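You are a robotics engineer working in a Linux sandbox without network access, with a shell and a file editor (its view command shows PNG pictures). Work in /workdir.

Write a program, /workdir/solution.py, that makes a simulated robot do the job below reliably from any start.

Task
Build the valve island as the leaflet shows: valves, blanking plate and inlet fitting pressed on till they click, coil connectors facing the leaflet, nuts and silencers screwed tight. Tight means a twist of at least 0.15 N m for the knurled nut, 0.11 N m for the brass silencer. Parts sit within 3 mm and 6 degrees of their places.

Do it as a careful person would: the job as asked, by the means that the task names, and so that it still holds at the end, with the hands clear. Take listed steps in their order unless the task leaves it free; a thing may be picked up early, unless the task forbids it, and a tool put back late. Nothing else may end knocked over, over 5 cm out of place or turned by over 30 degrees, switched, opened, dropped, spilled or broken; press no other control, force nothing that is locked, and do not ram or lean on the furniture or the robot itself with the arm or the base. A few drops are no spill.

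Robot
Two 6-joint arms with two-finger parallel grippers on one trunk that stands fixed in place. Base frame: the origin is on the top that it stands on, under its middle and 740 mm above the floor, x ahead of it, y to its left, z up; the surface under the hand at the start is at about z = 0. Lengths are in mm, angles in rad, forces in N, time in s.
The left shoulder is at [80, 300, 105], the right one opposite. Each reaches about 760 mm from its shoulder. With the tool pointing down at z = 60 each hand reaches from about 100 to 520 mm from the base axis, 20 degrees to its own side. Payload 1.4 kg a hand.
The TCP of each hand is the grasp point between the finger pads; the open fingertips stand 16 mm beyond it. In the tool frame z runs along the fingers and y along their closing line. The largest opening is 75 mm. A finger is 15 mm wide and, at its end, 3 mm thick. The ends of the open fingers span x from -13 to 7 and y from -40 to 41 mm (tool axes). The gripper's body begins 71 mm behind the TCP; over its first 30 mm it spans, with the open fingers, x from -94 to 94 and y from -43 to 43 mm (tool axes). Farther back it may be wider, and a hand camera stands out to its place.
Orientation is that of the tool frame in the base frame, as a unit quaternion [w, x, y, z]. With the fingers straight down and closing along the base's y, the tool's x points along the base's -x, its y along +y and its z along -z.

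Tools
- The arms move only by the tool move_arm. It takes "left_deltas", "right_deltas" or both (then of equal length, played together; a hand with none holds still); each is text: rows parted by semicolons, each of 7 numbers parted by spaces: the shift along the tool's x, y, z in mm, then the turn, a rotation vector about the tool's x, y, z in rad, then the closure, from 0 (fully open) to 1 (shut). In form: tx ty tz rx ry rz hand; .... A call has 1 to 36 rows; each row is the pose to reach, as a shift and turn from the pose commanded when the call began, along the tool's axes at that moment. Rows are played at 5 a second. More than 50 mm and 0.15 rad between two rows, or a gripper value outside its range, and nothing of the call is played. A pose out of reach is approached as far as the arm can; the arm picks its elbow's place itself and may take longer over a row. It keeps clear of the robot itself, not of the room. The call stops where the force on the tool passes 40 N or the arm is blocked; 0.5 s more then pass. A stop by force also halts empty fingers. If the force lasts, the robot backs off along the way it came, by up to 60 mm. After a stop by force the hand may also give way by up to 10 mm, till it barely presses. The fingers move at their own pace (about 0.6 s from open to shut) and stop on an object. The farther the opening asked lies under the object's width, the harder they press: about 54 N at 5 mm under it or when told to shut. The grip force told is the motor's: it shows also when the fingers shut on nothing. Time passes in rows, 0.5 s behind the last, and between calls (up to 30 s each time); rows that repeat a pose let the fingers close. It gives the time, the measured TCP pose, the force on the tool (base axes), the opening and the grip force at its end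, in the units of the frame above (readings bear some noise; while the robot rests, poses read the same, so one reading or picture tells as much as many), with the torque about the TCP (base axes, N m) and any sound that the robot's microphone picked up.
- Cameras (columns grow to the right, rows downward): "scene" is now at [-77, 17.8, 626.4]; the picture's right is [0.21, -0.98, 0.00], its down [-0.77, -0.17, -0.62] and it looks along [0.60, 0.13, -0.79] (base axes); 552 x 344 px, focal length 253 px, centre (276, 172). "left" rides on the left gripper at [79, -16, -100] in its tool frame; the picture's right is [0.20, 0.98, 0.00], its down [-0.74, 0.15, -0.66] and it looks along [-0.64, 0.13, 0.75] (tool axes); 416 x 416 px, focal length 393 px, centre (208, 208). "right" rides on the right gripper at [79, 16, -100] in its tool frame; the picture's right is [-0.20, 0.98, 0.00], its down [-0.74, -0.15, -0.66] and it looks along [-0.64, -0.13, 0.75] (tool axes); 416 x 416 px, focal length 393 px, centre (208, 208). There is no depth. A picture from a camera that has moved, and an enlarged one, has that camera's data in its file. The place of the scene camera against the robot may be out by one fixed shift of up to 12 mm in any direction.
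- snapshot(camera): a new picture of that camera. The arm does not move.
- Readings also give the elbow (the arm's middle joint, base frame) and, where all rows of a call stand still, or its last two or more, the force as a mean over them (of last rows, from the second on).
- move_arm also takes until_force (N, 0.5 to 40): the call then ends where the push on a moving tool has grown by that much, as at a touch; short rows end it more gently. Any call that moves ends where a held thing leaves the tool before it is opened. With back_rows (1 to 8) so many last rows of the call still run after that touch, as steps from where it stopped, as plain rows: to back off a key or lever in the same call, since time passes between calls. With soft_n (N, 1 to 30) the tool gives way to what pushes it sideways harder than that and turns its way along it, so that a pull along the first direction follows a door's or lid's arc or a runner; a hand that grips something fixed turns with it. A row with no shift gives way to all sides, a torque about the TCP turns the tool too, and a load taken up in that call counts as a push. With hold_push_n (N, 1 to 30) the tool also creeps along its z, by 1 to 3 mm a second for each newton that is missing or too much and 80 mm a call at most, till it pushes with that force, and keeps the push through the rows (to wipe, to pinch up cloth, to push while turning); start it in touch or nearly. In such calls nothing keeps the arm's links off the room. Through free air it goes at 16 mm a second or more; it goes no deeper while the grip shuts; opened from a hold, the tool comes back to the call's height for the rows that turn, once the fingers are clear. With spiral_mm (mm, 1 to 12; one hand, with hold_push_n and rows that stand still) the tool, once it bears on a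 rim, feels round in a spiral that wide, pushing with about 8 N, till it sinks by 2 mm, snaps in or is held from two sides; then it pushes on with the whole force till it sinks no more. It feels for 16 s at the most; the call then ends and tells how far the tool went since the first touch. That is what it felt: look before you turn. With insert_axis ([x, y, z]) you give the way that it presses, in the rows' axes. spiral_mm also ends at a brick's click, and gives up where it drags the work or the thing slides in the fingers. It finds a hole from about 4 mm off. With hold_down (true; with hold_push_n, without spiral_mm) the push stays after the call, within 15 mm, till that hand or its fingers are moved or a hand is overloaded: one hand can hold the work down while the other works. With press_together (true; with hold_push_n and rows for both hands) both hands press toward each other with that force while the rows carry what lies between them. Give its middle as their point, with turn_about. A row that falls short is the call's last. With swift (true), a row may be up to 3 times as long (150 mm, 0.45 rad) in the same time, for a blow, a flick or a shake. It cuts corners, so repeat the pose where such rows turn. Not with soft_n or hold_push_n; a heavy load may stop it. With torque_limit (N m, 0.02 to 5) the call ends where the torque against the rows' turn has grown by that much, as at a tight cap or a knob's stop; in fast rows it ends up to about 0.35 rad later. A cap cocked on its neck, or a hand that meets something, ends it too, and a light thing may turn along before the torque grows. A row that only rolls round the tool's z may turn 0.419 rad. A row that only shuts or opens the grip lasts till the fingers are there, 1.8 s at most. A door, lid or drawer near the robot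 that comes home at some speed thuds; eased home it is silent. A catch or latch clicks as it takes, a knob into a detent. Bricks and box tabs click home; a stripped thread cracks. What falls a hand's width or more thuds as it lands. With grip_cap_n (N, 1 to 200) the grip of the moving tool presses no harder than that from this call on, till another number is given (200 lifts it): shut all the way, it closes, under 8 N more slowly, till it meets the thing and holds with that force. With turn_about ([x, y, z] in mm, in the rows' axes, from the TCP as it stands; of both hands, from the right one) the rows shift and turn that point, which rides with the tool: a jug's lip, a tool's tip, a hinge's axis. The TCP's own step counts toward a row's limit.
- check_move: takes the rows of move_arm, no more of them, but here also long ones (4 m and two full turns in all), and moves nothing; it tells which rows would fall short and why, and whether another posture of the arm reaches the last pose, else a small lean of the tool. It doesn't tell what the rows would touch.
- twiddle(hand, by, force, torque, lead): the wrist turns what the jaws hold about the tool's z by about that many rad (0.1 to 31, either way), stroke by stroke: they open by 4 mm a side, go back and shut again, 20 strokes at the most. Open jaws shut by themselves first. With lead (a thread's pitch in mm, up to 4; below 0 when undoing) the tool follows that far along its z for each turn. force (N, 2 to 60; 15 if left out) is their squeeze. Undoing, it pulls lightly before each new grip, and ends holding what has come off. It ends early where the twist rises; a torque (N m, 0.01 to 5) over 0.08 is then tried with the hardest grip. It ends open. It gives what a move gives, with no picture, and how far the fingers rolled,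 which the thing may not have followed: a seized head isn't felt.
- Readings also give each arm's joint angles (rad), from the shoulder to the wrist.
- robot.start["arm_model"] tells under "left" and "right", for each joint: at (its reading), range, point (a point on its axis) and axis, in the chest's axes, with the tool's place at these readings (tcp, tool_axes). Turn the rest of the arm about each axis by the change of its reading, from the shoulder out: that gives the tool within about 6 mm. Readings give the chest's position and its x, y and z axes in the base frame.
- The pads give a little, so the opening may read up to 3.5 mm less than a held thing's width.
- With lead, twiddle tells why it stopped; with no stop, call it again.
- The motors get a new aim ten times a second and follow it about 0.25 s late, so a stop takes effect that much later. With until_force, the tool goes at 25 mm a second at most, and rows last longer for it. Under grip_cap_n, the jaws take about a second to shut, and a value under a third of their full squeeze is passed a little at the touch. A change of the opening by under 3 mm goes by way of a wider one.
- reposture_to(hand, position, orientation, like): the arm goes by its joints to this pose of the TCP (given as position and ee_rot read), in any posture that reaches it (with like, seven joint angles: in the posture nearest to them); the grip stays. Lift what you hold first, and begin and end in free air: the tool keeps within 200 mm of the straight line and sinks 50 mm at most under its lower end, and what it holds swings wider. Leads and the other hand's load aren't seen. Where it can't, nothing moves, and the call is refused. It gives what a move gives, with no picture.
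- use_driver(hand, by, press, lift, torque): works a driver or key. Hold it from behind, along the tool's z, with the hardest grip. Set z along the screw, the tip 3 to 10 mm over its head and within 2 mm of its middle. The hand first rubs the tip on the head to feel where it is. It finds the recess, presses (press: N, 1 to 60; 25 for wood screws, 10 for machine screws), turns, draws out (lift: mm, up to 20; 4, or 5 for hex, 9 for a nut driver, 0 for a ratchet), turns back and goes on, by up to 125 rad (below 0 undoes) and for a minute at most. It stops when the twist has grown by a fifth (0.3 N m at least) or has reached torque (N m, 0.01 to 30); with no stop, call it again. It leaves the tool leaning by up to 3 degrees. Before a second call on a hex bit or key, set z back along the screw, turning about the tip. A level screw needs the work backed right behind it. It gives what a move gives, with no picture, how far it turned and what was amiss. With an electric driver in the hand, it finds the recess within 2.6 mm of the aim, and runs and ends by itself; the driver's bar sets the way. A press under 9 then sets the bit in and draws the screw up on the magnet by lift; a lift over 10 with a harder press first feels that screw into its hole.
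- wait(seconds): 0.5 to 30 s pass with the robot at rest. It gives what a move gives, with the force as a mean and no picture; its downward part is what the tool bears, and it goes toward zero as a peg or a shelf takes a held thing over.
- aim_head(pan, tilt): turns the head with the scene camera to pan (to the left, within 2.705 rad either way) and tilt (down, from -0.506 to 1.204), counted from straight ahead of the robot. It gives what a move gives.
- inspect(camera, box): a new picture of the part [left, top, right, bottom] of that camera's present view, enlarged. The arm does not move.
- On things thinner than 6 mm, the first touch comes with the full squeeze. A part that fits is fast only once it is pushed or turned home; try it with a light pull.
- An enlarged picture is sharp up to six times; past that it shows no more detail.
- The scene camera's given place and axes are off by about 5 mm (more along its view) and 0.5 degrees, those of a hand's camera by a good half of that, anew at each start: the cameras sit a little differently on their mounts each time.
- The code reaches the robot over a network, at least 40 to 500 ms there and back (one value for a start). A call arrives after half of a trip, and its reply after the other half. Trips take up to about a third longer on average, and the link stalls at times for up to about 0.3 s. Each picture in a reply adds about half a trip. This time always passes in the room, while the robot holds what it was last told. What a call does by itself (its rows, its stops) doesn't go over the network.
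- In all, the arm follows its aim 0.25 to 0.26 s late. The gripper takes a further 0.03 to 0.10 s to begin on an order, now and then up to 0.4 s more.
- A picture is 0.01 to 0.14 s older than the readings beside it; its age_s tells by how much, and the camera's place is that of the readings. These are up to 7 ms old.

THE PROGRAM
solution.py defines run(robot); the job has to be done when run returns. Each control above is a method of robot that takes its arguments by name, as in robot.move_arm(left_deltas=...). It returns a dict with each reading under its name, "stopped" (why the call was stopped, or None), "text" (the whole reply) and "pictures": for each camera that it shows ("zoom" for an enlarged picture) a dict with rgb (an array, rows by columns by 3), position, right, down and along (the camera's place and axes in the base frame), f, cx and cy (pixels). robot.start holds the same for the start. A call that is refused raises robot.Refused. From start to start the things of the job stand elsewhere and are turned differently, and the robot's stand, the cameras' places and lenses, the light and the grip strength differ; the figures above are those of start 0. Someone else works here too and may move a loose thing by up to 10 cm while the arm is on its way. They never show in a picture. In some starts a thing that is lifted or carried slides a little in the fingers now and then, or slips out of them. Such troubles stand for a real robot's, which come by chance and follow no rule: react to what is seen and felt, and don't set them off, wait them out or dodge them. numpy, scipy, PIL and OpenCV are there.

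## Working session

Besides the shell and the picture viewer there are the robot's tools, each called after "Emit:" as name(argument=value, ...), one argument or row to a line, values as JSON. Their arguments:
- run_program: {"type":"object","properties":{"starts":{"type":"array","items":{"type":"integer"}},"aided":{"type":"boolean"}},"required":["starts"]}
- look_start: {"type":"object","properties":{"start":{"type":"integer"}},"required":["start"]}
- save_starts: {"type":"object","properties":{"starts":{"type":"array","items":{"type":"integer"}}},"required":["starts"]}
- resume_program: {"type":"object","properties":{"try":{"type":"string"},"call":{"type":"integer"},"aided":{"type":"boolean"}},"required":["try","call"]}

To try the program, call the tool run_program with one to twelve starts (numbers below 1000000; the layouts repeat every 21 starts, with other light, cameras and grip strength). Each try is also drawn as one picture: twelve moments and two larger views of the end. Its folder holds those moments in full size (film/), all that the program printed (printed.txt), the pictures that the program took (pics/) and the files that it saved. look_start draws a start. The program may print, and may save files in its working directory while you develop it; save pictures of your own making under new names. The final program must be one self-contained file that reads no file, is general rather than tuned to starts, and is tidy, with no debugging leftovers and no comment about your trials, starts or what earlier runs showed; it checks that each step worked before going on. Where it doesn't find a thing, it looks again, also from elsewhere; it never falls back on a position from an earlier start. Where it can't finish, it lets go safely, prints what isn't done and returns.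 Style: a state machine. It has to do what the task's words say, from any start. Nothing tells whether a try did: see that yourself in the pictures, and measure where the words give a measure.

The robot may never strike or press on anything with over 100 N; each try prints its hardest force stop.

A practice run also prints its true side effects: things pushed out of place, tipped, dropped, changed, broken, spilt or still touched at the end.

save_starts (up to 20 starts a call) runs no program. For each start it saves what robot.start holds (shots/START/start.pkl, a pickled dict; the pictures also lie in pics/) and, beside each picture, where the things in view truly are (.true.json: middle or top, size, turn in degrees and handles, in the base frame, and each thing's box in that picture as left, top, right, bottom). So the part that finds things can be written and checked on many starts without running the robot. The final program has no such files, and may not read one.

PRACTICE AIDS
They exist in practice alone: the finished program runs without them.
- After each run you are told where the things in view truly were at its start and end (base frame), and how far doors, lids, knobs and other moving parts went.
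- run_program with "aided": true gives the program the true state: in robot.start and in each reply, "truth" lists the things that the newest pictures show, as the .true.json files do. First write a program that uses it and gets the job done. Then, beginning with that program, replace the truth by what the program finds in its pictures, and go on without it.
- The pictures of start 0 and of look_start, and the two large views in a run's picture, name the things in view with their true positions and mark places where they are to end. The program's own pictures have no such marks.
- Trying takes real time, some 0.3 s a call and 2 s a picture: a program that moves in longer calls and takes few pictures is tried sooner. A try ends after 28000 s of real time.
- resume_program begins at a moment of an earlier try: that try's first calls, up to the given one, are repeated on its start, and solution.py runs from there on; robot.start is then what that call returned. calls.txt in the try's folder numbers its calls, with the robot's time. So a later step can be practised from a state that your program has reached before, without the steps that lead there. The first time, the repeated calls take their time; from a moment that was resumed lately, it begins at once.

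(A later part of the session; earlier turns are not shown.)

```bash
cd /workdir; cat src/i_plan.py
```

```text
# ----------------------------------------------------------------------------------------------------------
# Planning: ways for an arm, and the grips that bring a part to its place
# ----------------------------------------------------------------------------------------------------------

SELF_MARGIN, TRAVEL_MARGIN = 10.0, 15.0
FOLDED = np.array([0.0, -14.0, 110.0, 82.0, 0.0, 0.0]) * DEG

# Where the pads may take a part: the axis that they close along, the point between them, the width, and a penalty.
VALVE_HOLDS = [(0, (0, -4, 16), 26, 0), (0, (0, -20, 22), 26, 1.5), (0, (0, 20, 19), 26, 2), (0, (0, -27, 28), 26, 5),
               (0, (0, 27, 24), 26, 5), (1, (0, 0, 17), 70, 8), (2, (0, -16, 17), 34, 1)]
STEM_WIDTH, STEM_PENALTY = 8.7, 6
HOLDS = {
    "plate": [(0, (0, 0, 12.5), 26, 0), (0, (0, -20, 12.5), 26, 2), (0, (0, 20, 12.5), 26, 2), (0, (0, 0, 8), 26, 1),
              (0, (0, 0, 4), 26, 1), (1, (0, 0, 12.5), 70, 8), (1, (0, 0, 4), 70, 8), (2, (0, 0, 8), 16, 1)],
    "coil": [(0, (0, -6, 14), 24, 0), (0, (0, -6, 21), 24, 1), (0, (0, -16, 24), 24, 4), (0, (0, 6, 23), 24, 4),
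             (1, (0, 0, 14), 44, 3), (2, (0, -8, 14), 28, 1)],
    "nut": [(0, (0, 0, 12), 22, 0), (0, (0, 0, 8), 22, 1), (0, (0, 0, 5), 22, 2), (2, (0, 0, 8), 16, 4)],
    "silencer": [(0, (0, 0, 27), 16, 0), (0, (0, 0, 35), 16, 1.5), (0, (0, 3, 27), 16, 2), (0, (0, -3, 27), 16, 2),
                 (2, (0, 0, 21.5), 43, 5)],
    "fitting": [(0, (0, 0, 28), 17.5, 0), (0, (0, 0, 34), 17.5, 1.5), (0, (0, 3, 29), 17.5, 2),
                (0, (0, -3, 29), 17.5, 2), (2, (0, 0, 20), 40, 5)],
    **{colour: VALVE_HOLDS for colour in VALVE_COLOURS},
}


def bearing(arm, point):
    return math.atan2(*(point - arm.foot)[1::-1])


def clearance(arm, q, obstacles, opening=None, most=TRAVEL_MARGIN):
    """How far the arm and its load keep off the obstacles and off the arm itself; bulky links count 3 mm less."""
    body = arm.body(q, arm.width if opening is None else opening)
    front = body[:1] + ([(arm.load.shape, body[0][1] @ arm.load.T)] if arm.load and opening is None else [])
    own = gap(front + body[1:3], [(FOOT, shift(*arm.foot)), body[5]], SELF_MARGIN)
    if own < SELF_MARGIN:
        return own - SELF_MARGIN
    return min(gap(front, obstacles, most), gap(body[1:], obstacles, most + 3) - 3, lowest(body[1:]) - 3)


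def height(arm, q):
    """Of the lowest point of the hand and its load."""
    hand = arm.body(q, arm.width)[:3]
    return lowest(hand + ([(arm.load.shape, hand[0][1] @ arm.load.T)] if arm.load else []))


def ways_up(arm, q):
    """Postures over q at several levels, reached by the shoulder alone or straight up."""
    found, turned = [], q
    for level in (85, 135, 190):
        while height(arm, turned) < level and turned[1] > -45 * DEG:
            turned = turned - np.eye(6)[1] * DEG
        straight = arm.above(arm.true_pose(q), [max(level - height(arm, q), 0)])[0]
        found += [up for up in (turned, straight, (straight + [q[0], *FOLDED[1:5], q[5]]) / 2)
                  if height(arm, up) > level - 25 and arm.rooms(up).min() > -2 * DEG]
    return list(dict.fromkeys(map(tuple, found)))


def plan_route(arm, goal, obstacles):
    """Joint postures that take the arm to the goal: up, across, if need be folded, and down."""
    @functools.lru_cache(maxsize=None)
    def clear(a, b, enough):
        between = np.linspace(a, b, int(np.abs(np.subtract(b, a)) @ [600, 600, 400, 250, 180, 130] / 35) + 2)
        return all(min(clearance(arm, q, obstacles), height(arm, q)) >= enough for q in between[1:])

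    start, goal = tuple(arm.q), tuple(goal)
    crossings = sorted(itertools.product(*(enumerate(ways_up(arm, np.array(q))) for q in (start, goal))),
                       key=lambda pair: pair[0][0] + pair[1][0])
    routes = [[goal]] * int(norm(offset(arm.true_pose(np.array(goal)), arm.tool)[:2]) < 60)
    routes += [[up, over, goal] for (_, up), (_, over) in crossings]
    routes += [[up, *((q[0], *FOLDED[1:5], roll) for q in (start, goal)), over, goal]
               for (_, up), (_, over) in crossings for roll in (0, -90 * DEG, 90 * DEG)]
    wanted = min(min(clearance(arm, q, obstacles), height(arm, q)) for q in np.array([start, goal])) - 2
    usable = (np.array(route) for enough in (wanted, min(wanted - 2, 6)) for route in routes
              if all(clear(a, b, enough) for a, b in zip([start] + route, route)))
    route = next(filter(arm.permits, itertools.islice(usable, 30)), None)
    if route is None:
        raise Trouble(f"no clear way for the {arm.side} arm")
    return route


def plan_view(world, arm, target, distance=220, roll=0.0, part=None):
    """A posture from which the hand's camera looks down on the target past the fingers, as steeply as it can."""
    sight = unit(arm.mount[:3, 2] - 0.2 * arm.mount[:3, 1])
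    poses, costs = [], []
    for tilt, sway, twist, stretch in itertools.product(range(-20, 66, 5), (0, -20, 20),
                                                        (0, -40, 40, -75, 75, -110, 110), (1, 1.25, 1.6, 2)):
        R = pointing_down(bearing(arm, target), tilt * DEG) @ rx(sway * DEG) @ rz(roll + twist * DEG)
        poses.append(pose(R, target - R @ (arm.mount[:3, 3] + distance * stretch * sight)))
        costs.append(math.acos(-R[2] @ sight) / DEG + 40 * stretch + 0.6 * abs(sway) + 0.5 * abs(twist) - 2 * min(tilt, 0))
    postures, room = arm.postures(np.array(poses))
    options, obstacles = [], world.obstacles(arm, part)
    for i in np.argsort(costs):
        q, eye = postures[i], apply(poses[i], arm.mount[:3, 3])
        if options and costs[i] > min(options)[0]:
            break
        if room[i] > 3 * DEG and height(arm, q) > 85 and clearance(arm, q, obstacles, most=25) >= 25:
            hidden = any(shape.hides(apply(inv(T), [target]), apply(inv(T), eye), -1)[0] for shape, T, _ in obstacles)
            options.append((costs[i] + 70 * hidden + 10 * (45 - arm.self_gap(q, world.arms)), i))
    if not options:
        raise Trouble(f"no view for the {arm.side} hand")
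    return postures[min(options)[1]]


@functools.lru_cache(maxsize=None)
def grips(kind):
    """All ways to hold a part: the tool's poses in the part's frame, the widths and the penalties."""
    found = []
    for axis, point, width, penalty in HOLDS[kind]:
        for side in (1,) if kind in ROUND and axis == 0 else (1, -1):
            y, z = side * np.eye(3)[axis], np.eye(3)[axis - 1]
            for turn in np.arange(36) * 10 * DEG:
                tool = pose(np.c_[np.cross(y, z), y, z] @ ry(turn), point) @ shift(*-PAD)
                found.append((tool, width, penalty))
    if kind in VALVE_COLOURS:
        for yaw, tilt in itertools.product(range(0, 360, 15), (-20, 0, 15, 30, 40, 50, 56, 62, 66)):
            tool = pose(pointing_down(yaw * DEG, tilt * DEG), (0, STEM_Y, 48 + abs(tilt) / 8)) @ shift(*-PAD)
            found.append((tool, STEM_WIDTH, STEM_PENALTY))
    return tuple(np.array(column) for column in zip(*found))


def off_the_table(tools):
    """Which of these poses of the tool keep the hand's camera, heel and fingertips above the table."""
    points, least = np.array([[90, 0, -115, 1], [-99, 0, -58, 1], [7, 0, 16, 1], [-4, 0, 16, 1]]), [19, 5, -1.5, -1.5]
    return (tools[..., 2, :] @ points.T > least).all(-1)


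def best_opening(arm, tool, width, obstacles):
    """The opening for fingers that come down round a part of this width, and the play that they then have."""
    q, high = arm.above(tool, (0, 40))
    options = []
    for spare in (9, 6, 4, 2.5):
        opening = min(width + 2 * spare, FULL_OPENING)
        play = min((opening - width) / 2, clearance(arm, q, obstacles, opening, 9))
        if options and play <= options[-1][1] and opening < options[-1][0]:
            break
        options.append((opening, play))
    opening, play = options[-1]
    return opening, min(play, clearance(arm, high, obstacles, opening, 9))


def collide(tools, opening, obstacles):
    """A quick test: which of these poses of the tool, all near one another, put the hand into an obstacle."""
    fingers = finger_shape(opening)
    points = np.vstack([fingers.corners, fingers.rim[fingers.rim[:, 2] > -45][::2], GRIPPER.solids[0].corners, (90, 0, -115)])
    points = (points @ tools[:, :3, :3].transpose(0, 2, 1) + tools[:, None, :3, 3]).reshape(-1, 3)
    inside = np.zeros(len(points), bool)
    for shape, T, _ in obstacles:
        if shape.distance(apply(inv(T), tools[:1, :3, 3]))[0] < 150:
            local = apply(inv(T), points)
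            near = ((local > shape.low - 1) & (local < shape.high + 1)).all(1)
            inside[near] |= shape.distance(local[near]) < 1
    return inside.reshape(len(tools), -1).any(1)


class Move:
    """An arm takes a part that lies at `source` with the tool at `grip` in the part's frame, and brings it to `target`."""

    def __init__(self, arm, grip, width, play, source, target, final):
        self.arm, self.grip, self.width, self.play = arm, grip, width, play
        self.source, self.target, self.final = source, target, final


def plan_move(world, part, slot, aside=False, coming=()):
    """The first move of the cheapest series that brings a part to its slot, or None.

    Between two moves the part is set down, to be taken anew from another side or by the other arm.
    aside: the first move has to end on a free spot of the table.
    coming: things that are not there yet, but are to count as obstacles.
    """
    tools, widths, penalties = grips(part.kind)
    stops = [part.T, world.M @ shift(z=slot.rests_at) @ slot.seat]
    for spot, rest in itertools.product(world.free_spots(part), rest_poses(part.kind)[:1 if upright(part.T) else None]):
        yaws = [0] if part.kind in ROUND and abs(rest[2, 2]) > 0.9 else np.arange(12) * 30 * DEG
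        stops += [pose(rz(yaw), spot) @ rest for yaw in yaws]
    spins = np.array([pose(rz(a)) for a in np.arange(24 if part.kind in ROUND else 1) * 15 * DEG])
    hands = (np.array(stops)[:, None] @ spins)[:, :, None] @ tools

    # A stable part may be let go askew, where the hand would otherwise meet the table.
    askew = np.zeros(hands.shape[:3])
    for _ in range(0 if upright(part.T) or part.kind in ("silencer", "fitting") else 2):
        low = ~off_the_table(hands) & (np.arange(len(stops)) > 1)[:, None, None]
        askew += low
        for side in (-1, 1):
            chosen = low & (side * hands[..., 2, 0] > 0.4)
            hands[chosen] = shift(z=2) @ hands[chosen] @ pose(ry(-side * 10 * DEG), PAD) @ shift(*-PAD)

    usable = (np.abs(hands[..., 2, 1]) < 0.14) & (hands[..., 2, 2] < -0.38) & off_the_table(hands)
    usable[1] &= not slot.thread or widths < 30
    for stop, width in itertools.product((0, 1), set(widths)):
        chosen = usable[stop] & (widths == width)
        if chosen.any():
            usable[stop, chosen] = ~collide(hands[stop, chosen], width + 5, [*world.obstacles(part, *world.arms), *coming])
    rise = np.zeros(hands.shape)
    rise[1, ..., 2, 3] = slot.meets_at - slot.rests_at + 8
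    costs = np.full((len(world.arms), *usable.shape), np.inf)
    for arm, cost in zip(world.arms, costs):
        room = np.minimum(arm.postures(hands[usable])[1], arm.postures((hands + rise)[usable])[1]) / DEG
        room -= 2 * (np.nonzero(usable)[0] == 1)
        cost[usable] = np.where(room > 2.5, np.clip(9 - room, 0, None) ** 2 / 6, np.inf)
        if slot.thread:
            first_stroke = np.cumprod([np.isfinite(np.roll(cost[1], k, 0)) for k in range(12)], 0).sum(0)
            cost[1] += 20 / (1 + first_stroke)
        cost += 4 * hands[..., 2, 0] ** 2 + penalties + 2 * askew + 4 * (arm is not world.arms[0])
        cost += np.clip(4 - (hands[..., 2, :] @ [*TIP, 1]), 0, None)
        for T in world.failed_poses:
            cost += 6 * (apart(hands, T) < 15)
        for T in world.barred_poses[arm.side]:
            cost[apart(hands, T) < 15] = np.inf

    # Nearness to other things is dear to reckon, so it is added only for the grips of the series that looks best.
    plays = {}
    for _ in range(300):
        series = cheapest_series(np.where(askew > 0, np.inf, costs), costs, aside)
        if series is None:
            return None
        if plays.keys() >= set(series):
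            (a, _, _, g), (_, stop, _, _) = series[:2]
            source, target = (hands[index[1:]] @ inv(tools[g]) for index in series[:2])
            return Move(world.arms[a], tools[g], widths[g], plays[series[0]], source, target, stop == 1)
        for index in set(series) - plays.keys():
            arm, hand, g = world.arms[index[0]], hands[index[1:]], index[3]
            obstacles = [*world.in_the_way_of(arm, part), *coming]
            play = plays[index] = best_opening(arm, hand, widths[g], obstacles)[1]
            fits = gap([(GRIPPER, tools[g]), (CAMERAS[arm.side], tools[g])], [(part.shape, pose())], 4) >= 4
            costs[index] += max(0.0, 7 - play) ** 2 / 3 if play > 1.2 and fits else np.inf
            own = arm.self_gap(arm.postures(hand)[0], world.arms)
            costs[index] += max(0.0, 35 - own) ** 2 / 30 if own > 0 else np.inf
    return None


def cheapest_series(taking, leaving, aside):
    """Indices (arm, stop, spin, grip), by turns of taking and leaving the part, from stop 0 to stop 1; or None."""
    take, leave = taking.min(2), leaving.min(2)
    to_go = [np.where(np.arange(take.shape[1]) == 1, 0, np.inf)]
    for _ in range(3):
        holding = (leave + to_go[-1][:, None]).min(1, keepdims=True)
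        to_go.append(np.minimum(to_go[-1], 8 + (take + holding).min((0, 2))))
    to_go[-1][:1 + aside] = np.inf
    series, stop = [], 0
    while stop != 1:
        onward = leave + to_go.pop()[:, None]
        total = take[:, stop] + onward.min(1)
        if not np.isfinite(total.min()):
            return None
        a, g = np.unravel_index(total.argmin(), total.shape)
        series.append((a, stop, taking[a, stop, :, g].argmin(), g))
        stop = onward[a, :, g].argmin()
        series.append((a, stop, leaving[a, stop, :, g].argmin(), g))
    return series


def lowest_point(things, R):
    """The point that meets a level surface first, of things that the tool carries at the orientation R."""
    corners = np.vstack([apply(T, shape.corners) for shape, T in things])
    heights = corners @ R[2]
    return corners[heights < heights.min() + 0.8].mean(0)


def plan_press(arm, point, orientations, opening, obstacles):
    """The tool's pose and the point of it that touches, for the first orientation that can bear down on a point."""
    for R in orientations:
        contact = lowest_point([(finger_shape(opening), pose())], R)
        tool = pose(R, point - R @ contact)
        postures, room = arm.postures(np.array([shift(z=8) @ tool, tool]))
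        if room.min() > 2.5 * DEG and clearance(arm, postures[1], obstacles, opening, 3) >= 3:
            return tool, contact
    raise Trouble("no room to press")


def useful_shifts(arm, part, obstacles):
    """Clear shifts over the table that take a part into the open and within easy reach of the arm, the best first."""
    found = []
    for heading in bearing(arm, part.middle) + np.arange(24) * 15 * DEG:
        steps = np.r_[0, 24:201:8][:, None] * rz(heading)[:, 0]
        gaps = np.array([gap([(part.shape, shift(*step) @ part.T)], obstacles) for step in steps])
        strain = np.clip(np.abs(norm(part.middle + steps - arm.foot) - 350) - 170, 0, None)
        costs = 0.5 * strain - gaps + 0.1 * norm(steps)
        costs[np.minimum.accumulate(gaps) < min(gaps[0] - 1, 12)] = np.inf
        if costs.argmin():
            found.append((costs.min(), steps[costs.argmin()]))
    return [step for _, step in sorted(found, key=lambda f: f[0])]


def resting_lift(things, tool, part):
    """How far the tool has to be raised till the things that it carries are clear of a part."""
    lift = 0.0
    for shape, T in things:
        points, down = apply(inv(tool @ T) @ part.T, part.shape.rim), -(tool @ T)[2, :3]
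        for planes in (solid.planes for solid in shape.solids):
            pace = planes[:, :3] @ down + 1e-9
            crossings = (planes[:, 3:] + 1 - planes[:, :3] @ points.T) / pace[:, None]
            enter, leave = crossings[pace < 0].max(0), crossings[pace > 0].min(0)
            lift = leave[leave > enter].max(initial=lift)
    return lift


# The tool starts at a pose and moves by a step. Where it can't get down behind the part, it rides on its far edge.
Push = collections.namedtuple("Push", "tool contact step riding")
PUSH_ANGLES = np.array(list(itertools.product((*range(-56, 0, 8), *range(0, 77, 4)), (0, -15, 15),
                                              (0, -45, 45, -70, 70, -90, 90, -105, 105))))


def plan_push(arm, part, obstacles, opening=0, load=(), margin=2 * DEG):
    """How the closed fingers, or the (shape, pose) that they hold, can push or rake a part to a better place; or None."""
    pusher = [(finger_shape(opening), pose()), *load]
    tilt, sway, roll = PUSH_ANGLES.T * DEG
    turns = pointing_down(bearing(arm, part.middle) + sway, tilt) @ rz(roll)
    contacts = np.array([lowest_point(pusher, R) for R in turns])
    hands = pose(turns, -np.einsum("nij,nj->ni", turns, contacts))
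    awkward = np.abs(PUSH_ANGLES) @ [1, 0.2, 0.05]

    def clear(tool, step):
        tools = np.array([shift(*step * share) @ tool for share in np.linspace(0, 1, 6)] + [shift(z=15) @ tool])
        postures, room = arm.postures(tools)
        return (room.min() > margin and all(clearance(arm, q, obstacles, opening, 3) >= 3 for q in postures)
                and all(gap([(shape, T @ held) for shape, held in load], obstacles, 5) >= 5 for T in tools)
                and all(arm.self_gap(q, [arm]) > 5 for q in (*postures, *arm.above(tool, [50]))))

    for step in useful_shifts(arm, part, obstacles)[:7]:
        way, options = unit(step), []
        line = part.middle * [1, 1, 0] + (lowest([(part.shape, part.T)]) + 5) * UP - np.arange(60)[:, None] * way
        rear = line[np.flatnonzero(part.shape.distance(apply(inv(part.T), line + 5 * UP)) < 0.5).max(initial=0)]
        for beyond in (16, 10):
            tools = shift(*(rear - beyond * way)) @ hands
            hopeful = (contacts[:, 2] > 10) & (arm.postures(shift(z=20) @ tools)[1] > margin)
            for i in sorted(np.flatnonzero(hopeful), key=awkward.__getitem__):
                lift = resting_lift(pusher, tools[i], part)
                edge = resting_lift(pusher, shift(*way * (beyond + 2)) @ tools[i], part)
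                tool = shift(z=lift) @ tools[i]
                if 0.3 * beyond + lift <= edge < 34 and clear(tool, step):
                    options.append((awkward[i] - beyond, Push(tool, contacts[i], step, lift > 0)))
                    break
        if options:
            return min(options, key=lambda option: option[0])[1]
    return None


def plan_rake(world, arm, part):
    """A long part that the arm can take by one end to rake in a part beyond its reach, and that move; or None."""
    options = []
    for rake in world.loose:
        if rake is not part and rake.kind in ("plate", "coil", *VALVE_COLOURS):
            tools, widths, _ = grips(rake.kind)
            hands = rake.T @ tools
            usable = (np.abs(hands[:, 2, 1]) < 0.14) & (hands[:, 2, 2] < -0.45) & off_the_table(hands) & (widths < 30)
            for g in np.flatnonzero(usable & (arm.postures(hands)[1] > 4 * DEG)):
                if all(apart(hands[g], T) > 15 for T in world.failed_poses + world.barred_poses[arm.side]):
                    options.append((apply(inv(tools[g]), rake.shape.corners)[:, 2].max(), rake, tools[g], widths[g]))
    tries = 0
    for _, rake, grip, width in sorted(options, key=lambda option: -option[0]):
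        play = best_opening(arm, rake.T @ grip, width, world.in_the_way_of(arm, rake))[1]
        if play > 3 and arm.self_gap(arm.postures(rake.T @ grip)[0], world.arms) > 25 and tries < 5:
            tries += 1
            if plan_push(arm, part, world.in_the_way_of(arm, part), width, [(rake.shape, inv(grip))]):
                return rake, Move(arm, grip, width, play, rake.T, rake.T, False)
    return None


def plan_strokes(arm, centre, drop, opening, obstacles):
    """The longest clockwise run of tool poses whose fingers reach down round a point, and can sink with it by drop."""
    runs = []
    for tilt in (0, 8, 15, 22, 30):
        hand = pose(pointing_down(0, tilt * DEG)) @ shift(*-PAD)
        hand = shift(z=-lowest([(finger_shape(opening), hand)])) @ hand
        tools = np.array([pose(rz(bearing(arm, centre) + a * DEG), centre) for a in np.arange(105, -106, -7.5)]) @ hand
        postures, room = arm.postures(shift(z=-drop) @ tools)
        room = np.minimum(room, arm.postures(tools)[1])
        usable = [r > 2 * DEG and clearance(arm, q, obstacles, opening, 3) >= 2 for q, r in zip(postures, room)]
        for good, run in itertools.groupby(range(len(tools)), usable.__getitem__):
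            run = tools[list(run)]
            runs.append((good * len(run) - 0.15 * tilt, run))
    worth, run = max(runs, key=lambda r: r[0])
    if worth <= 0:
        raise Trouble("no room to turn")
    return run
```

```bash
cd /workdir; cat src/j_skills.py src/c_parts.py
```

```text
# ----------------------------------------------------------------------------------------------------------
# What an arm does with the help of its camera
# ----------------------------------------------------------------------------------------------------------

SCREW_GRIP, STIFF = 30.0, 0.09


class Worker:
    """An arm at work. `local` is the manifold's pose as its camera last saw it from close by."""

    def __init__(self, arm, world):
        self.arm, self.world, self.local = arm, world, None

    # Getting about

    def move(self, path):
        arm = self.arm
        if not arm.follow(path) and apart(arm.tool, arm.true_pose(path[-1])) > 12:
            raise Trouble(f"the {arm.side} arm fell short")

    def travel(self, goal):
        route = plan_route(self.arm, goal, self.world.obstacles(self.arm))
        self.move([q for q in route for _ in range(2)][:-1])

    def may_take(self, tool):
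        """Whether the robot would let the arm come down to this pose of the tool and move a little about it."""
        arm = self.arm
        descent = arm.above(tool, (50, 25, 0))
        if min(arm.self_gap(q, self.world.arms) for q in descent) >= 45:
            return True
        around = arm.postures(np.array([shift(*4 * rz(a * DEG)[:, 0]) @ tool for a in range(0, 360, 90)]))[0]
        return arm.permits([*(np.r_[q[0], FOLDED[1:]] for q in (arm.q, descent[0])), *descent, *around], last=7)

    def rise(self, by):
        self.move(self.arm.above(self.arm.tool, np.linspace(0, by, int(by / 7) + 2)[1:]))

    def approach(self, tool, over):
        """Travels to well over a pose of the tool, and comes down to so far over it."""
        high, *path = self.arm.above(tool, over + np.array([18, 12, 6, 0]))
        self.travel(high)
        self.move(path)

    def set_opening(self, opening):
        if abs(self.arm.width - opening) > 1:
            self.arm.grip([opening])

    def let_go(self, obstacles):
        """Eases the fingers open as far as there is room, and takes them up off the part."""
        arm = self.arm
        top = apply(arm.tool @ arm.load.T, arm.load.shape.corners)[:, 2].max()
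        arm.grip([arm.width + 3.5, arm.width + 3.5, best_opening(arm, arm.tool, arm.width + 1, obstacles)[0]])
        arm.load = None
        self.rise(max(top + 14 - height(arm, arm.q), 20))

    # Looking

    def sight(self, span):
        """Finds the island in the hand's picture within span mm, and so learns more of the arm's errors."""
        arm, M = self.arm, self.world.M
        island, covers = self.world.island()
        picture, covers = arm.picture(), covers + arm.covers(2)
        centre, pivot = picture.on_level(picture.middle - [0, 80], DECK), arm.tool[:3, 3]
        for sway, lean in itertools.product((0, 4, -4), (0, 3.5, -3.5, 7, -7)):
            R = rot(rz(arm.q[0]) @ [sway, lean, 0] * DEG)
            T = search(island, pose(R, pivot - R @ pivot) @ M, picture, centre, span, np.arange(-6, 7, 3) * DEG, covers)
            for reach in (6, 4):
                fit = fit_edges(island, T, [picture], [30, 30, 30, 0.1, 0.1, 0.1], covers, reach, rounds=6)
                T = fit.T
            if fit.support > 0.78 or arm.calibrated:
                break
        tool, lever = M @ inv(fit.T) @ arm.tool, np.eye(6)
        lever[:3, 3:] = -np.cross(np.eye(3), tool[:3, 3] - M[:3, 3])
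        trace("sight", fit.support, fit.count, d6(offset(tool, arm.tool)))
        show("sight", picture, [(island, fit.T)], covers)
        if fit.support > 0.78 and fit.count > 100:
            arm.learn(tool, lever @ fit.spread @ lever.T)
            if arm.table is None:
                arm.table = table_colour(picture, fit.T)

    def look_at(self, point, span):
        """Goes to look down on the table round a point, and gives the parts there."""
        self.travel(plan_view(self.world, self.arm, point))
        return self.world.notice(self.arm, self.arm.picture(), point, span)

    def close_up(self, shape, T, margin):
        return self.arm.picture(apply(T, shape.corners), margin)

    def fit_part(self, kind, T, picture, span, sigma, covers):
        """Fits a part that is expected at T, give or take span mm; a hexagon is tried at several turns."""
        shape, fits = SHAPES[kind], []
        for turn in (0, 20, -20) if kind in ("silencer", "fitting") else (0,):
            guess = T @ pose(rz(turn * DEG))
            found = search(shape, guess, picture, apply(T, shape.centre), span, covers=covers, grain=0.6)
            guess[:3, 3] += apply(found, shape.centre) - apply(guess, shape.centre)
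            fits.append(fit_edges(shape, guess, [picture], sigma, covers, reach=1.5 + span / 10, rounds=6))
        return max(fits, key=lambda f: f.support)

    def locate(self, part, span):
        """Measures a part that lies just under the fingers."""
        covers = self.arm.covers(1.5) + [(s, T, 1) for s, T, _ in self.world.obstacles(part, *self.world.arms)]
        picture = self.close_up(part.shape, part.T, span + 3)
        fit = self.fit_part(part.kind, part.T, picture, span, [4, 4, 4, 0.012, 0.012, 0.12], covers)
        trace("locate", fit.support, d6(offset(fit.T, part.T)))
        show("locate", picture, [(part.shape, fit.T)], covers)
        if fit.support < 0.45:
            raise Trouble(f"the {part.kind} is not where it was")
        part.T = fit.T

    def measure_load(self):
        """Measures how the part sits between the fingers; it may have slid."""
        arm, load = self.arm, self.arm.load
        T = arm.tool @ load.T
        picture = self.close_up(load.shape, T, 7)
        axes = np.kron(np.eye(2), arm.tool[:3, :3])
        spread = axes @ np.diag(np.array([2, 1, 2, 0.012, 0.03, 0.015]) ** 2) @ axes.T
        spread[3:, 3:] += np.outer(T[:3, 2], T[:3, 2]) * 0.08 ** 2 * (arm.width < STEM_WIDTH + 3)
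        fit = self.fit_part(load.kind, T, picture, 7, np.linalg.inv(spread), arm.covers()[:1])
        trace("load", fit.support, d6(offset(inv(arm.tool) @ fit.T, load.T)), arm.width)
        show("load", picture, [(load.shape, fit.T)], arm.covers()[:1])
        if fit.support < 0.4:
            raise Trouble(f"the {load.kind} is not held as it should be")
        load.T = inv(arm.tool) @ fit.T

    def measure_island(self):
        island, covers = self.world.island()
        picture, covers = self.arm.picture(), covers + self.arm.covers(1.5)
        fit = fit_edges(island, self.world.M, [picture], [2.5, 2.5, 2.5, 0.005, 0.005, 0.008], covers, reach=5, rounds=7)
        trace("island", fit.support, fit.count, d6(offset(fit.T, self.world.M)))
        show("island", picture, [(island, fit.T)], covers)
        if fit.support < 0.5:
            raise Trouble("the island is not where it should be")
        self.local = fit.T

    def measure_seated(self, slot, height_over):
        """How far a part on the island is off its place, which it is expected to be so high over."""
        self.measure_island()
        seat = self.local @ slot.seat
        covers = self.arm.covers(1.5) + [(MANIFOLD, self.local, -0.5)]
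        covers += [(s.shape, self.local @ s.seat, -0.3) for s in self.world.slots if s.filled and s is not slot]
        T = shift(z=height_over) @ seat
        picture = self.close_up(slot.shape, T, 10)
        fit = self.fit_part(slot.kind, T, picture, 8, [2, 2, 2, 0.02, 0.02, 0.1], covers)
        fit = fit_edges(slot.shape, fit.T, [picture], [0.15, 0.15, 9, 0.02, 0.02, 9], covers, reach=2, prior=T)
        trace("seated", fit.support, d6(offset(fit.T, seat)))
        show("seated", picture, [(slot.shape, fit.T)], covers)
        return fit

    # Putting a part in

    def hand_for(self, T):
        """The tool's pose that brings the load to T; a round one is turned no more than it has to be."""
        arm = self.arm
        return (spun_like(T, arm.tool @ arm.load.T) if arm.load.kind in ROUND else T) @ inv(arm.load.T)

    def height_over(self, slot):
        return (inv(self.local @ slot.seat) @ self.arm.tool @ self.arm.load.T)[2, 3]

    def enter(self, slot, aside):
        """Lines the load up just over its pins, hole or stem, shifted by aside, and dips it. True if it went in."""
        arm = self.arm
        for over in (6.0, 4.5, 4.5):
            self.measure_load()
            self.measure_island()
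            foot, before = arm.load.T[:3, 3], arm.tool
            way = arm.jacobian(arm.q, foot)[:, 1]
            meeting = shift(*(aside + (slot.meets_at - 1) * UP)) @ self.local @ slot.seat
            goal = self.hand_for(nudge(meeting, way / way[2] * np.repeat([over, 7], 3)))
            ok = arm.settle(goal, foot)
            trace("settled", ok, d6(offset(arm.tool @ shift(*foot), goal @ shift(*foot))))
            if norm(offset(arm.tool, before) * [1, 1, 0.5, 100, 100, 100]) < 3:
                break
        arm.dip(self.height_over(slot) - slot.meets_at + 7, foot)
        trace("dipped", slot.meets_at - self.height_over(slot), d6(offset(arm.tool, self.hand_for(self.local @ slot.seat))))
        deep = max(slot.meets_at - 3.5, slot.rests_at + 1.5)
        if self.height_over(slot) > deep:
            arm.dip(4, foot)
            trace("dipped", slot.meets_at - self.height_over(slot))
        return self.height_over(slot) < deep

    def bear_down(self, slot, point, forces):
        """Pushes harder and harder till the slot's part clicks, and eases off."""
        for force in forces:
            self.world.heed_clicks(self.arm, slot)
            if not slot.fast:
                self.arm.push(force, point)
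        self.arm.push(0, point)

    def stroke(self, tools, sink, piece=30):
        """Shuts the fingers and turns them through these poses as they sink, so many at a time, till it gets stiff.

        Gives the twist that is left in the wrist.
        """
        arm = self.arm
        path = arm.solve(np.array([shift(z=-sink * s) @ T for s, T in zip(np.linspace(0, 1, len(tools)), tools)]), 0.0)
        arm.grip([0, 0], SCREW_GRIP)
        for postures in np.array_split(path, math.ceil(len(path) / piece)):
            arm.follow(postures[::-2][::-1], swift=True)
            if arm.moment[2] > STIFF:
                break
        return arm.moment[2]

    def swing_back(self, tools, opening):
        """Opens the fingers and takes them back to the first of these poses from wherever a stroke has ended."""
        arm = self.arm
        reached = np.argmin([norm(rotvec(inv(T) @ arm.tool)) for T in tools])
        arm.follow([arm.q, arm.q, *arm.solve(tools[:max(reached, 1):3][::-1], 0.0)], opening, swift=True)


# ----------------------------------------------------------------------------------------------------------
# The things of the job. A part's frame lies in the middle of its underside.
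# ----------------------------------------------------------------------------------------------------------

DECK = 40.0
STATIONS = -115.0 + 46.0 * np.arange(5)
EXHAUSTS, INLET = (-165.0, 165.0), 118.0
STEM_Y, COIL_HOLE_Y = 19.1, -6.0
VALVE_COLOURS = ("blue", "red", "green", "yellow")


def manifold_shape():
    """Its x runs along it and its y toward the leaflet."""
    solids, marks = [box(-185, 185, -38, 38, 6, DECK, "steel")], []
    for x in STATIONS:
        marks.append((rectangle(x - 12.5, x + 12.5, -34, 34, DECK + 0.3), "black"))
        marks += [(circle(2.5, DECK + 0.3, x, y, 12), "steel") for y in (-9, 0, 9)]
        solids += [drum(r, DECK + 5, DECK + 7.2, "steel", x, y, r - 1.25, 12) for y, r in ((-20, 4), (20, 2.75))]
    for x in (*EXHAUSTS, INLET):
        marks += [(circle(5.25, DECK, x), "black"), (rectangle(x - 14, x + 14, -31.5, -22.5, DECK), "white")]
    return Shape(solids, marks)


def valve_shape(colour):
    return Shape([box(-12.9, 12.9, -35, 35, 0.4, 28, colour, 0.6), box(-12.9, 12.9, -34.5, 1.8, 28, 34, colour, 0.6),
                  drum(4.35, 28, 55.8, "chrome", y=STEM_Y, n=16), drum(3.85, 55.8, 64.2, "chrome", y=STEM_Y, n=16),
                  drum(3.85, 64.2, 66, "chrome", y=STEM_Y, top=3, n=16)],
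                 [(rectangle(-11, 11, -31.1, -22.8, 34.1), "white"), (circle(2.85, 34.3, 0, -8, 12), "black")])


MANIFOLD = manifold_shape()
SHAPES = {colour: valve_shape(colour) for colour in VALVE_COLOURS}
SHAPES["plate"] = Shape([box(-12.9, 12.9, -35, 35, 0.4, 16, "grey", 0.6)],
                        [(rectangle(-11, 11, -31.1, -22.8, 16.1), "white")])
SHAPES["coil"] = Shape([box(-12, 12, -22, 10, 0, 28, "black", 1), box(-8.5, 8.5, 10, 22, 4, 24, "orange", 1.5)],
                       [(circle(4.8, 28, 0, COIL_HOLE_Y), "black")])
SHAPES["nut"] = Shape([drum(8, 0, 4, "steel"), drum(11.2, 4, 15.6, "steel")], [(circle(5.2, 16), "black")])
SHAPES["silencer"] = Shape([drum(4.5, 0, 9.5, "brass"), hexagon(18.2, 9.5, 17.2, "brass"),
                            drum(8.45, 17.2, 40.9, "bronze", top=8), drum(8, 40.9, 43, "bronze", top=6.5)])
SHAPES["fitting"] = Shape([drum(4.8, 1.5, 14.6, "chrome"), hexagon(17.5, 14.6, 20.7, "chrome"),
                           drum(8.83, 20.7, 36.5, "azure"), drum(8.3, 36.9, 39.7, "azure")],
                          [(circle(3.9, 40), "black")])
MAIN_COLOUR = {"plate": "grey", "coil": "black", "nut": "steel", "silencer": "bronze", "fitting": "azure",
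               **{colour: colour for colour in VALVE_COLOURS}}
COUNTS = {kind: {"coil": 4, "nut": 4, "silencer": 2}.get(kind, 1) for kind in SHAPES}
ROUND = ("nut", "silencer", "fitting")

MANIFOLD_BASE, OUTLETS = Shape([box(-208, 208, -32, 32, 0, 9, "black")]), Shape([box(-135, 89, -53, -38, 12, 32, "blue")])
RACK = Shape([box(-73, 73, -15, 15, 0, 26, "steel")], [(circle(5.75, 26, x), "black") for x in (-44, 0, 44)])
SHEET, SHEET_SLOPE = Shape([box(-210, 210, 0, 298, -1, 0)]), 60 * DEG
EASEL = Shape([Solid(*([(x, y, z), (x, 195, z), (x, 195, 266), (x, 148, 266)] for x in (-210, 210)), colour)
               for y, z, colour in ((-2, 0, "white"), (20, 39, "any"))])
BACK_BOARD = Shape([box(-720, 720, 468, 500, 0, 600)])
POLE = Shape([drum(50, 0, 12, n=12), box(-33, 33, -33, 33, 12, 75),
              Solid(circle(20, 0, n=8), circle(18, 560, -150, n=8))])


@functools.lru_cache(maxsize=None)
def rest_poses(kind):
    """The ways in which a part can lie on the table with its middle over the origin; upright comes first."""
    ups = [(0, 0, 1), (1, 0, 0), (0, 0.51, -0.86) if kind in VALVE_COLOURS else (0, 1e-6, -1)]
    ups += [] if kind in ROUND else [(-1, 0, 0), (0, 1, 0), (0, -1, 0)]
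    shape, turns = SHAPES[kind], [align(unit(np.array(up, float)), UP) for up in ups]
    return [pose(R, np.r_[-(R @ shape.centre)[:2], 0 if R[2, 2] == 1 else -lowest([(shape, pose(R))])]) for R in turns]


def finger_shape(width):
    """The fingers at this opening, in the tool's frame; the two tips come first."""
    def ring(side, z, inner, outer):
        return [(x, side * (width / 2 + y), z) for x, y in (*inner, *outer)]

    tips, roots = [], []
    for side in (-1, 1):
        end = ring(side, 16, [(-4, -0.1), (7, -0.1)], [(5, 3.6), (-4, 3.6)])
        pad = ring(side, -11, [(-30.8, 0.5), (7, 0.5)], [(7, 7.7), (-22, 7.7)])
        root = ring(side, -60, [(-75, 0.5), (7, 0.5)], [(7, 26), (-65, 26)])
        tips.append(Solid(end, pad))
        roots.append(Solid(pad, root))
    return Shape(tips + roots)


def fingertip_outline(width):
    """The fingertips against the background, as the hand's camera sees them."""
    corners = [(7, 7.3, -11), (5.5, 3.3, 15.6), (5.5, 2, 16.4), (6.3, 0, 15.8), (-4, -0.1, 16), (-30.8, 0.5, -11)]
    return Outline([[(x, side * (width / 2 + y), z) for x, y, z in corners] for side in (-1, 1)])


GRIPPER = Shape([box(-99, 8, -43, 43, -92, -58), drum(32, -200, -92, x=-44, n=8)])
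CAMERAS = {side: Shape([box(-13, 13, -14, 14, -15, 15).moved(pose(ry(-40 * DEG), (90, y, -115))),
                        Solid(rectangle(-17, -13, -12, 12, -136), rectangle(78, 88, y - 10, y + 10, -112))])
           for side, y in (("left", -18), ("right", 18))}
FOOT = Shape([box(-36, 36, -100, 100, 0, 8), drum(40, 8, 60, n=12), drum(58, 60, 140, n=12)])
LINKS = [Shape([box(-36, 36, -38, 38, -36, 264)]),
         Shape([box(-98, 45, -50, 50, -45, 90), box(-92, -28, -33, 33, 90, 278)]),
         Shape([box(-72, 34, -42, 42, -34, 108)])]
```

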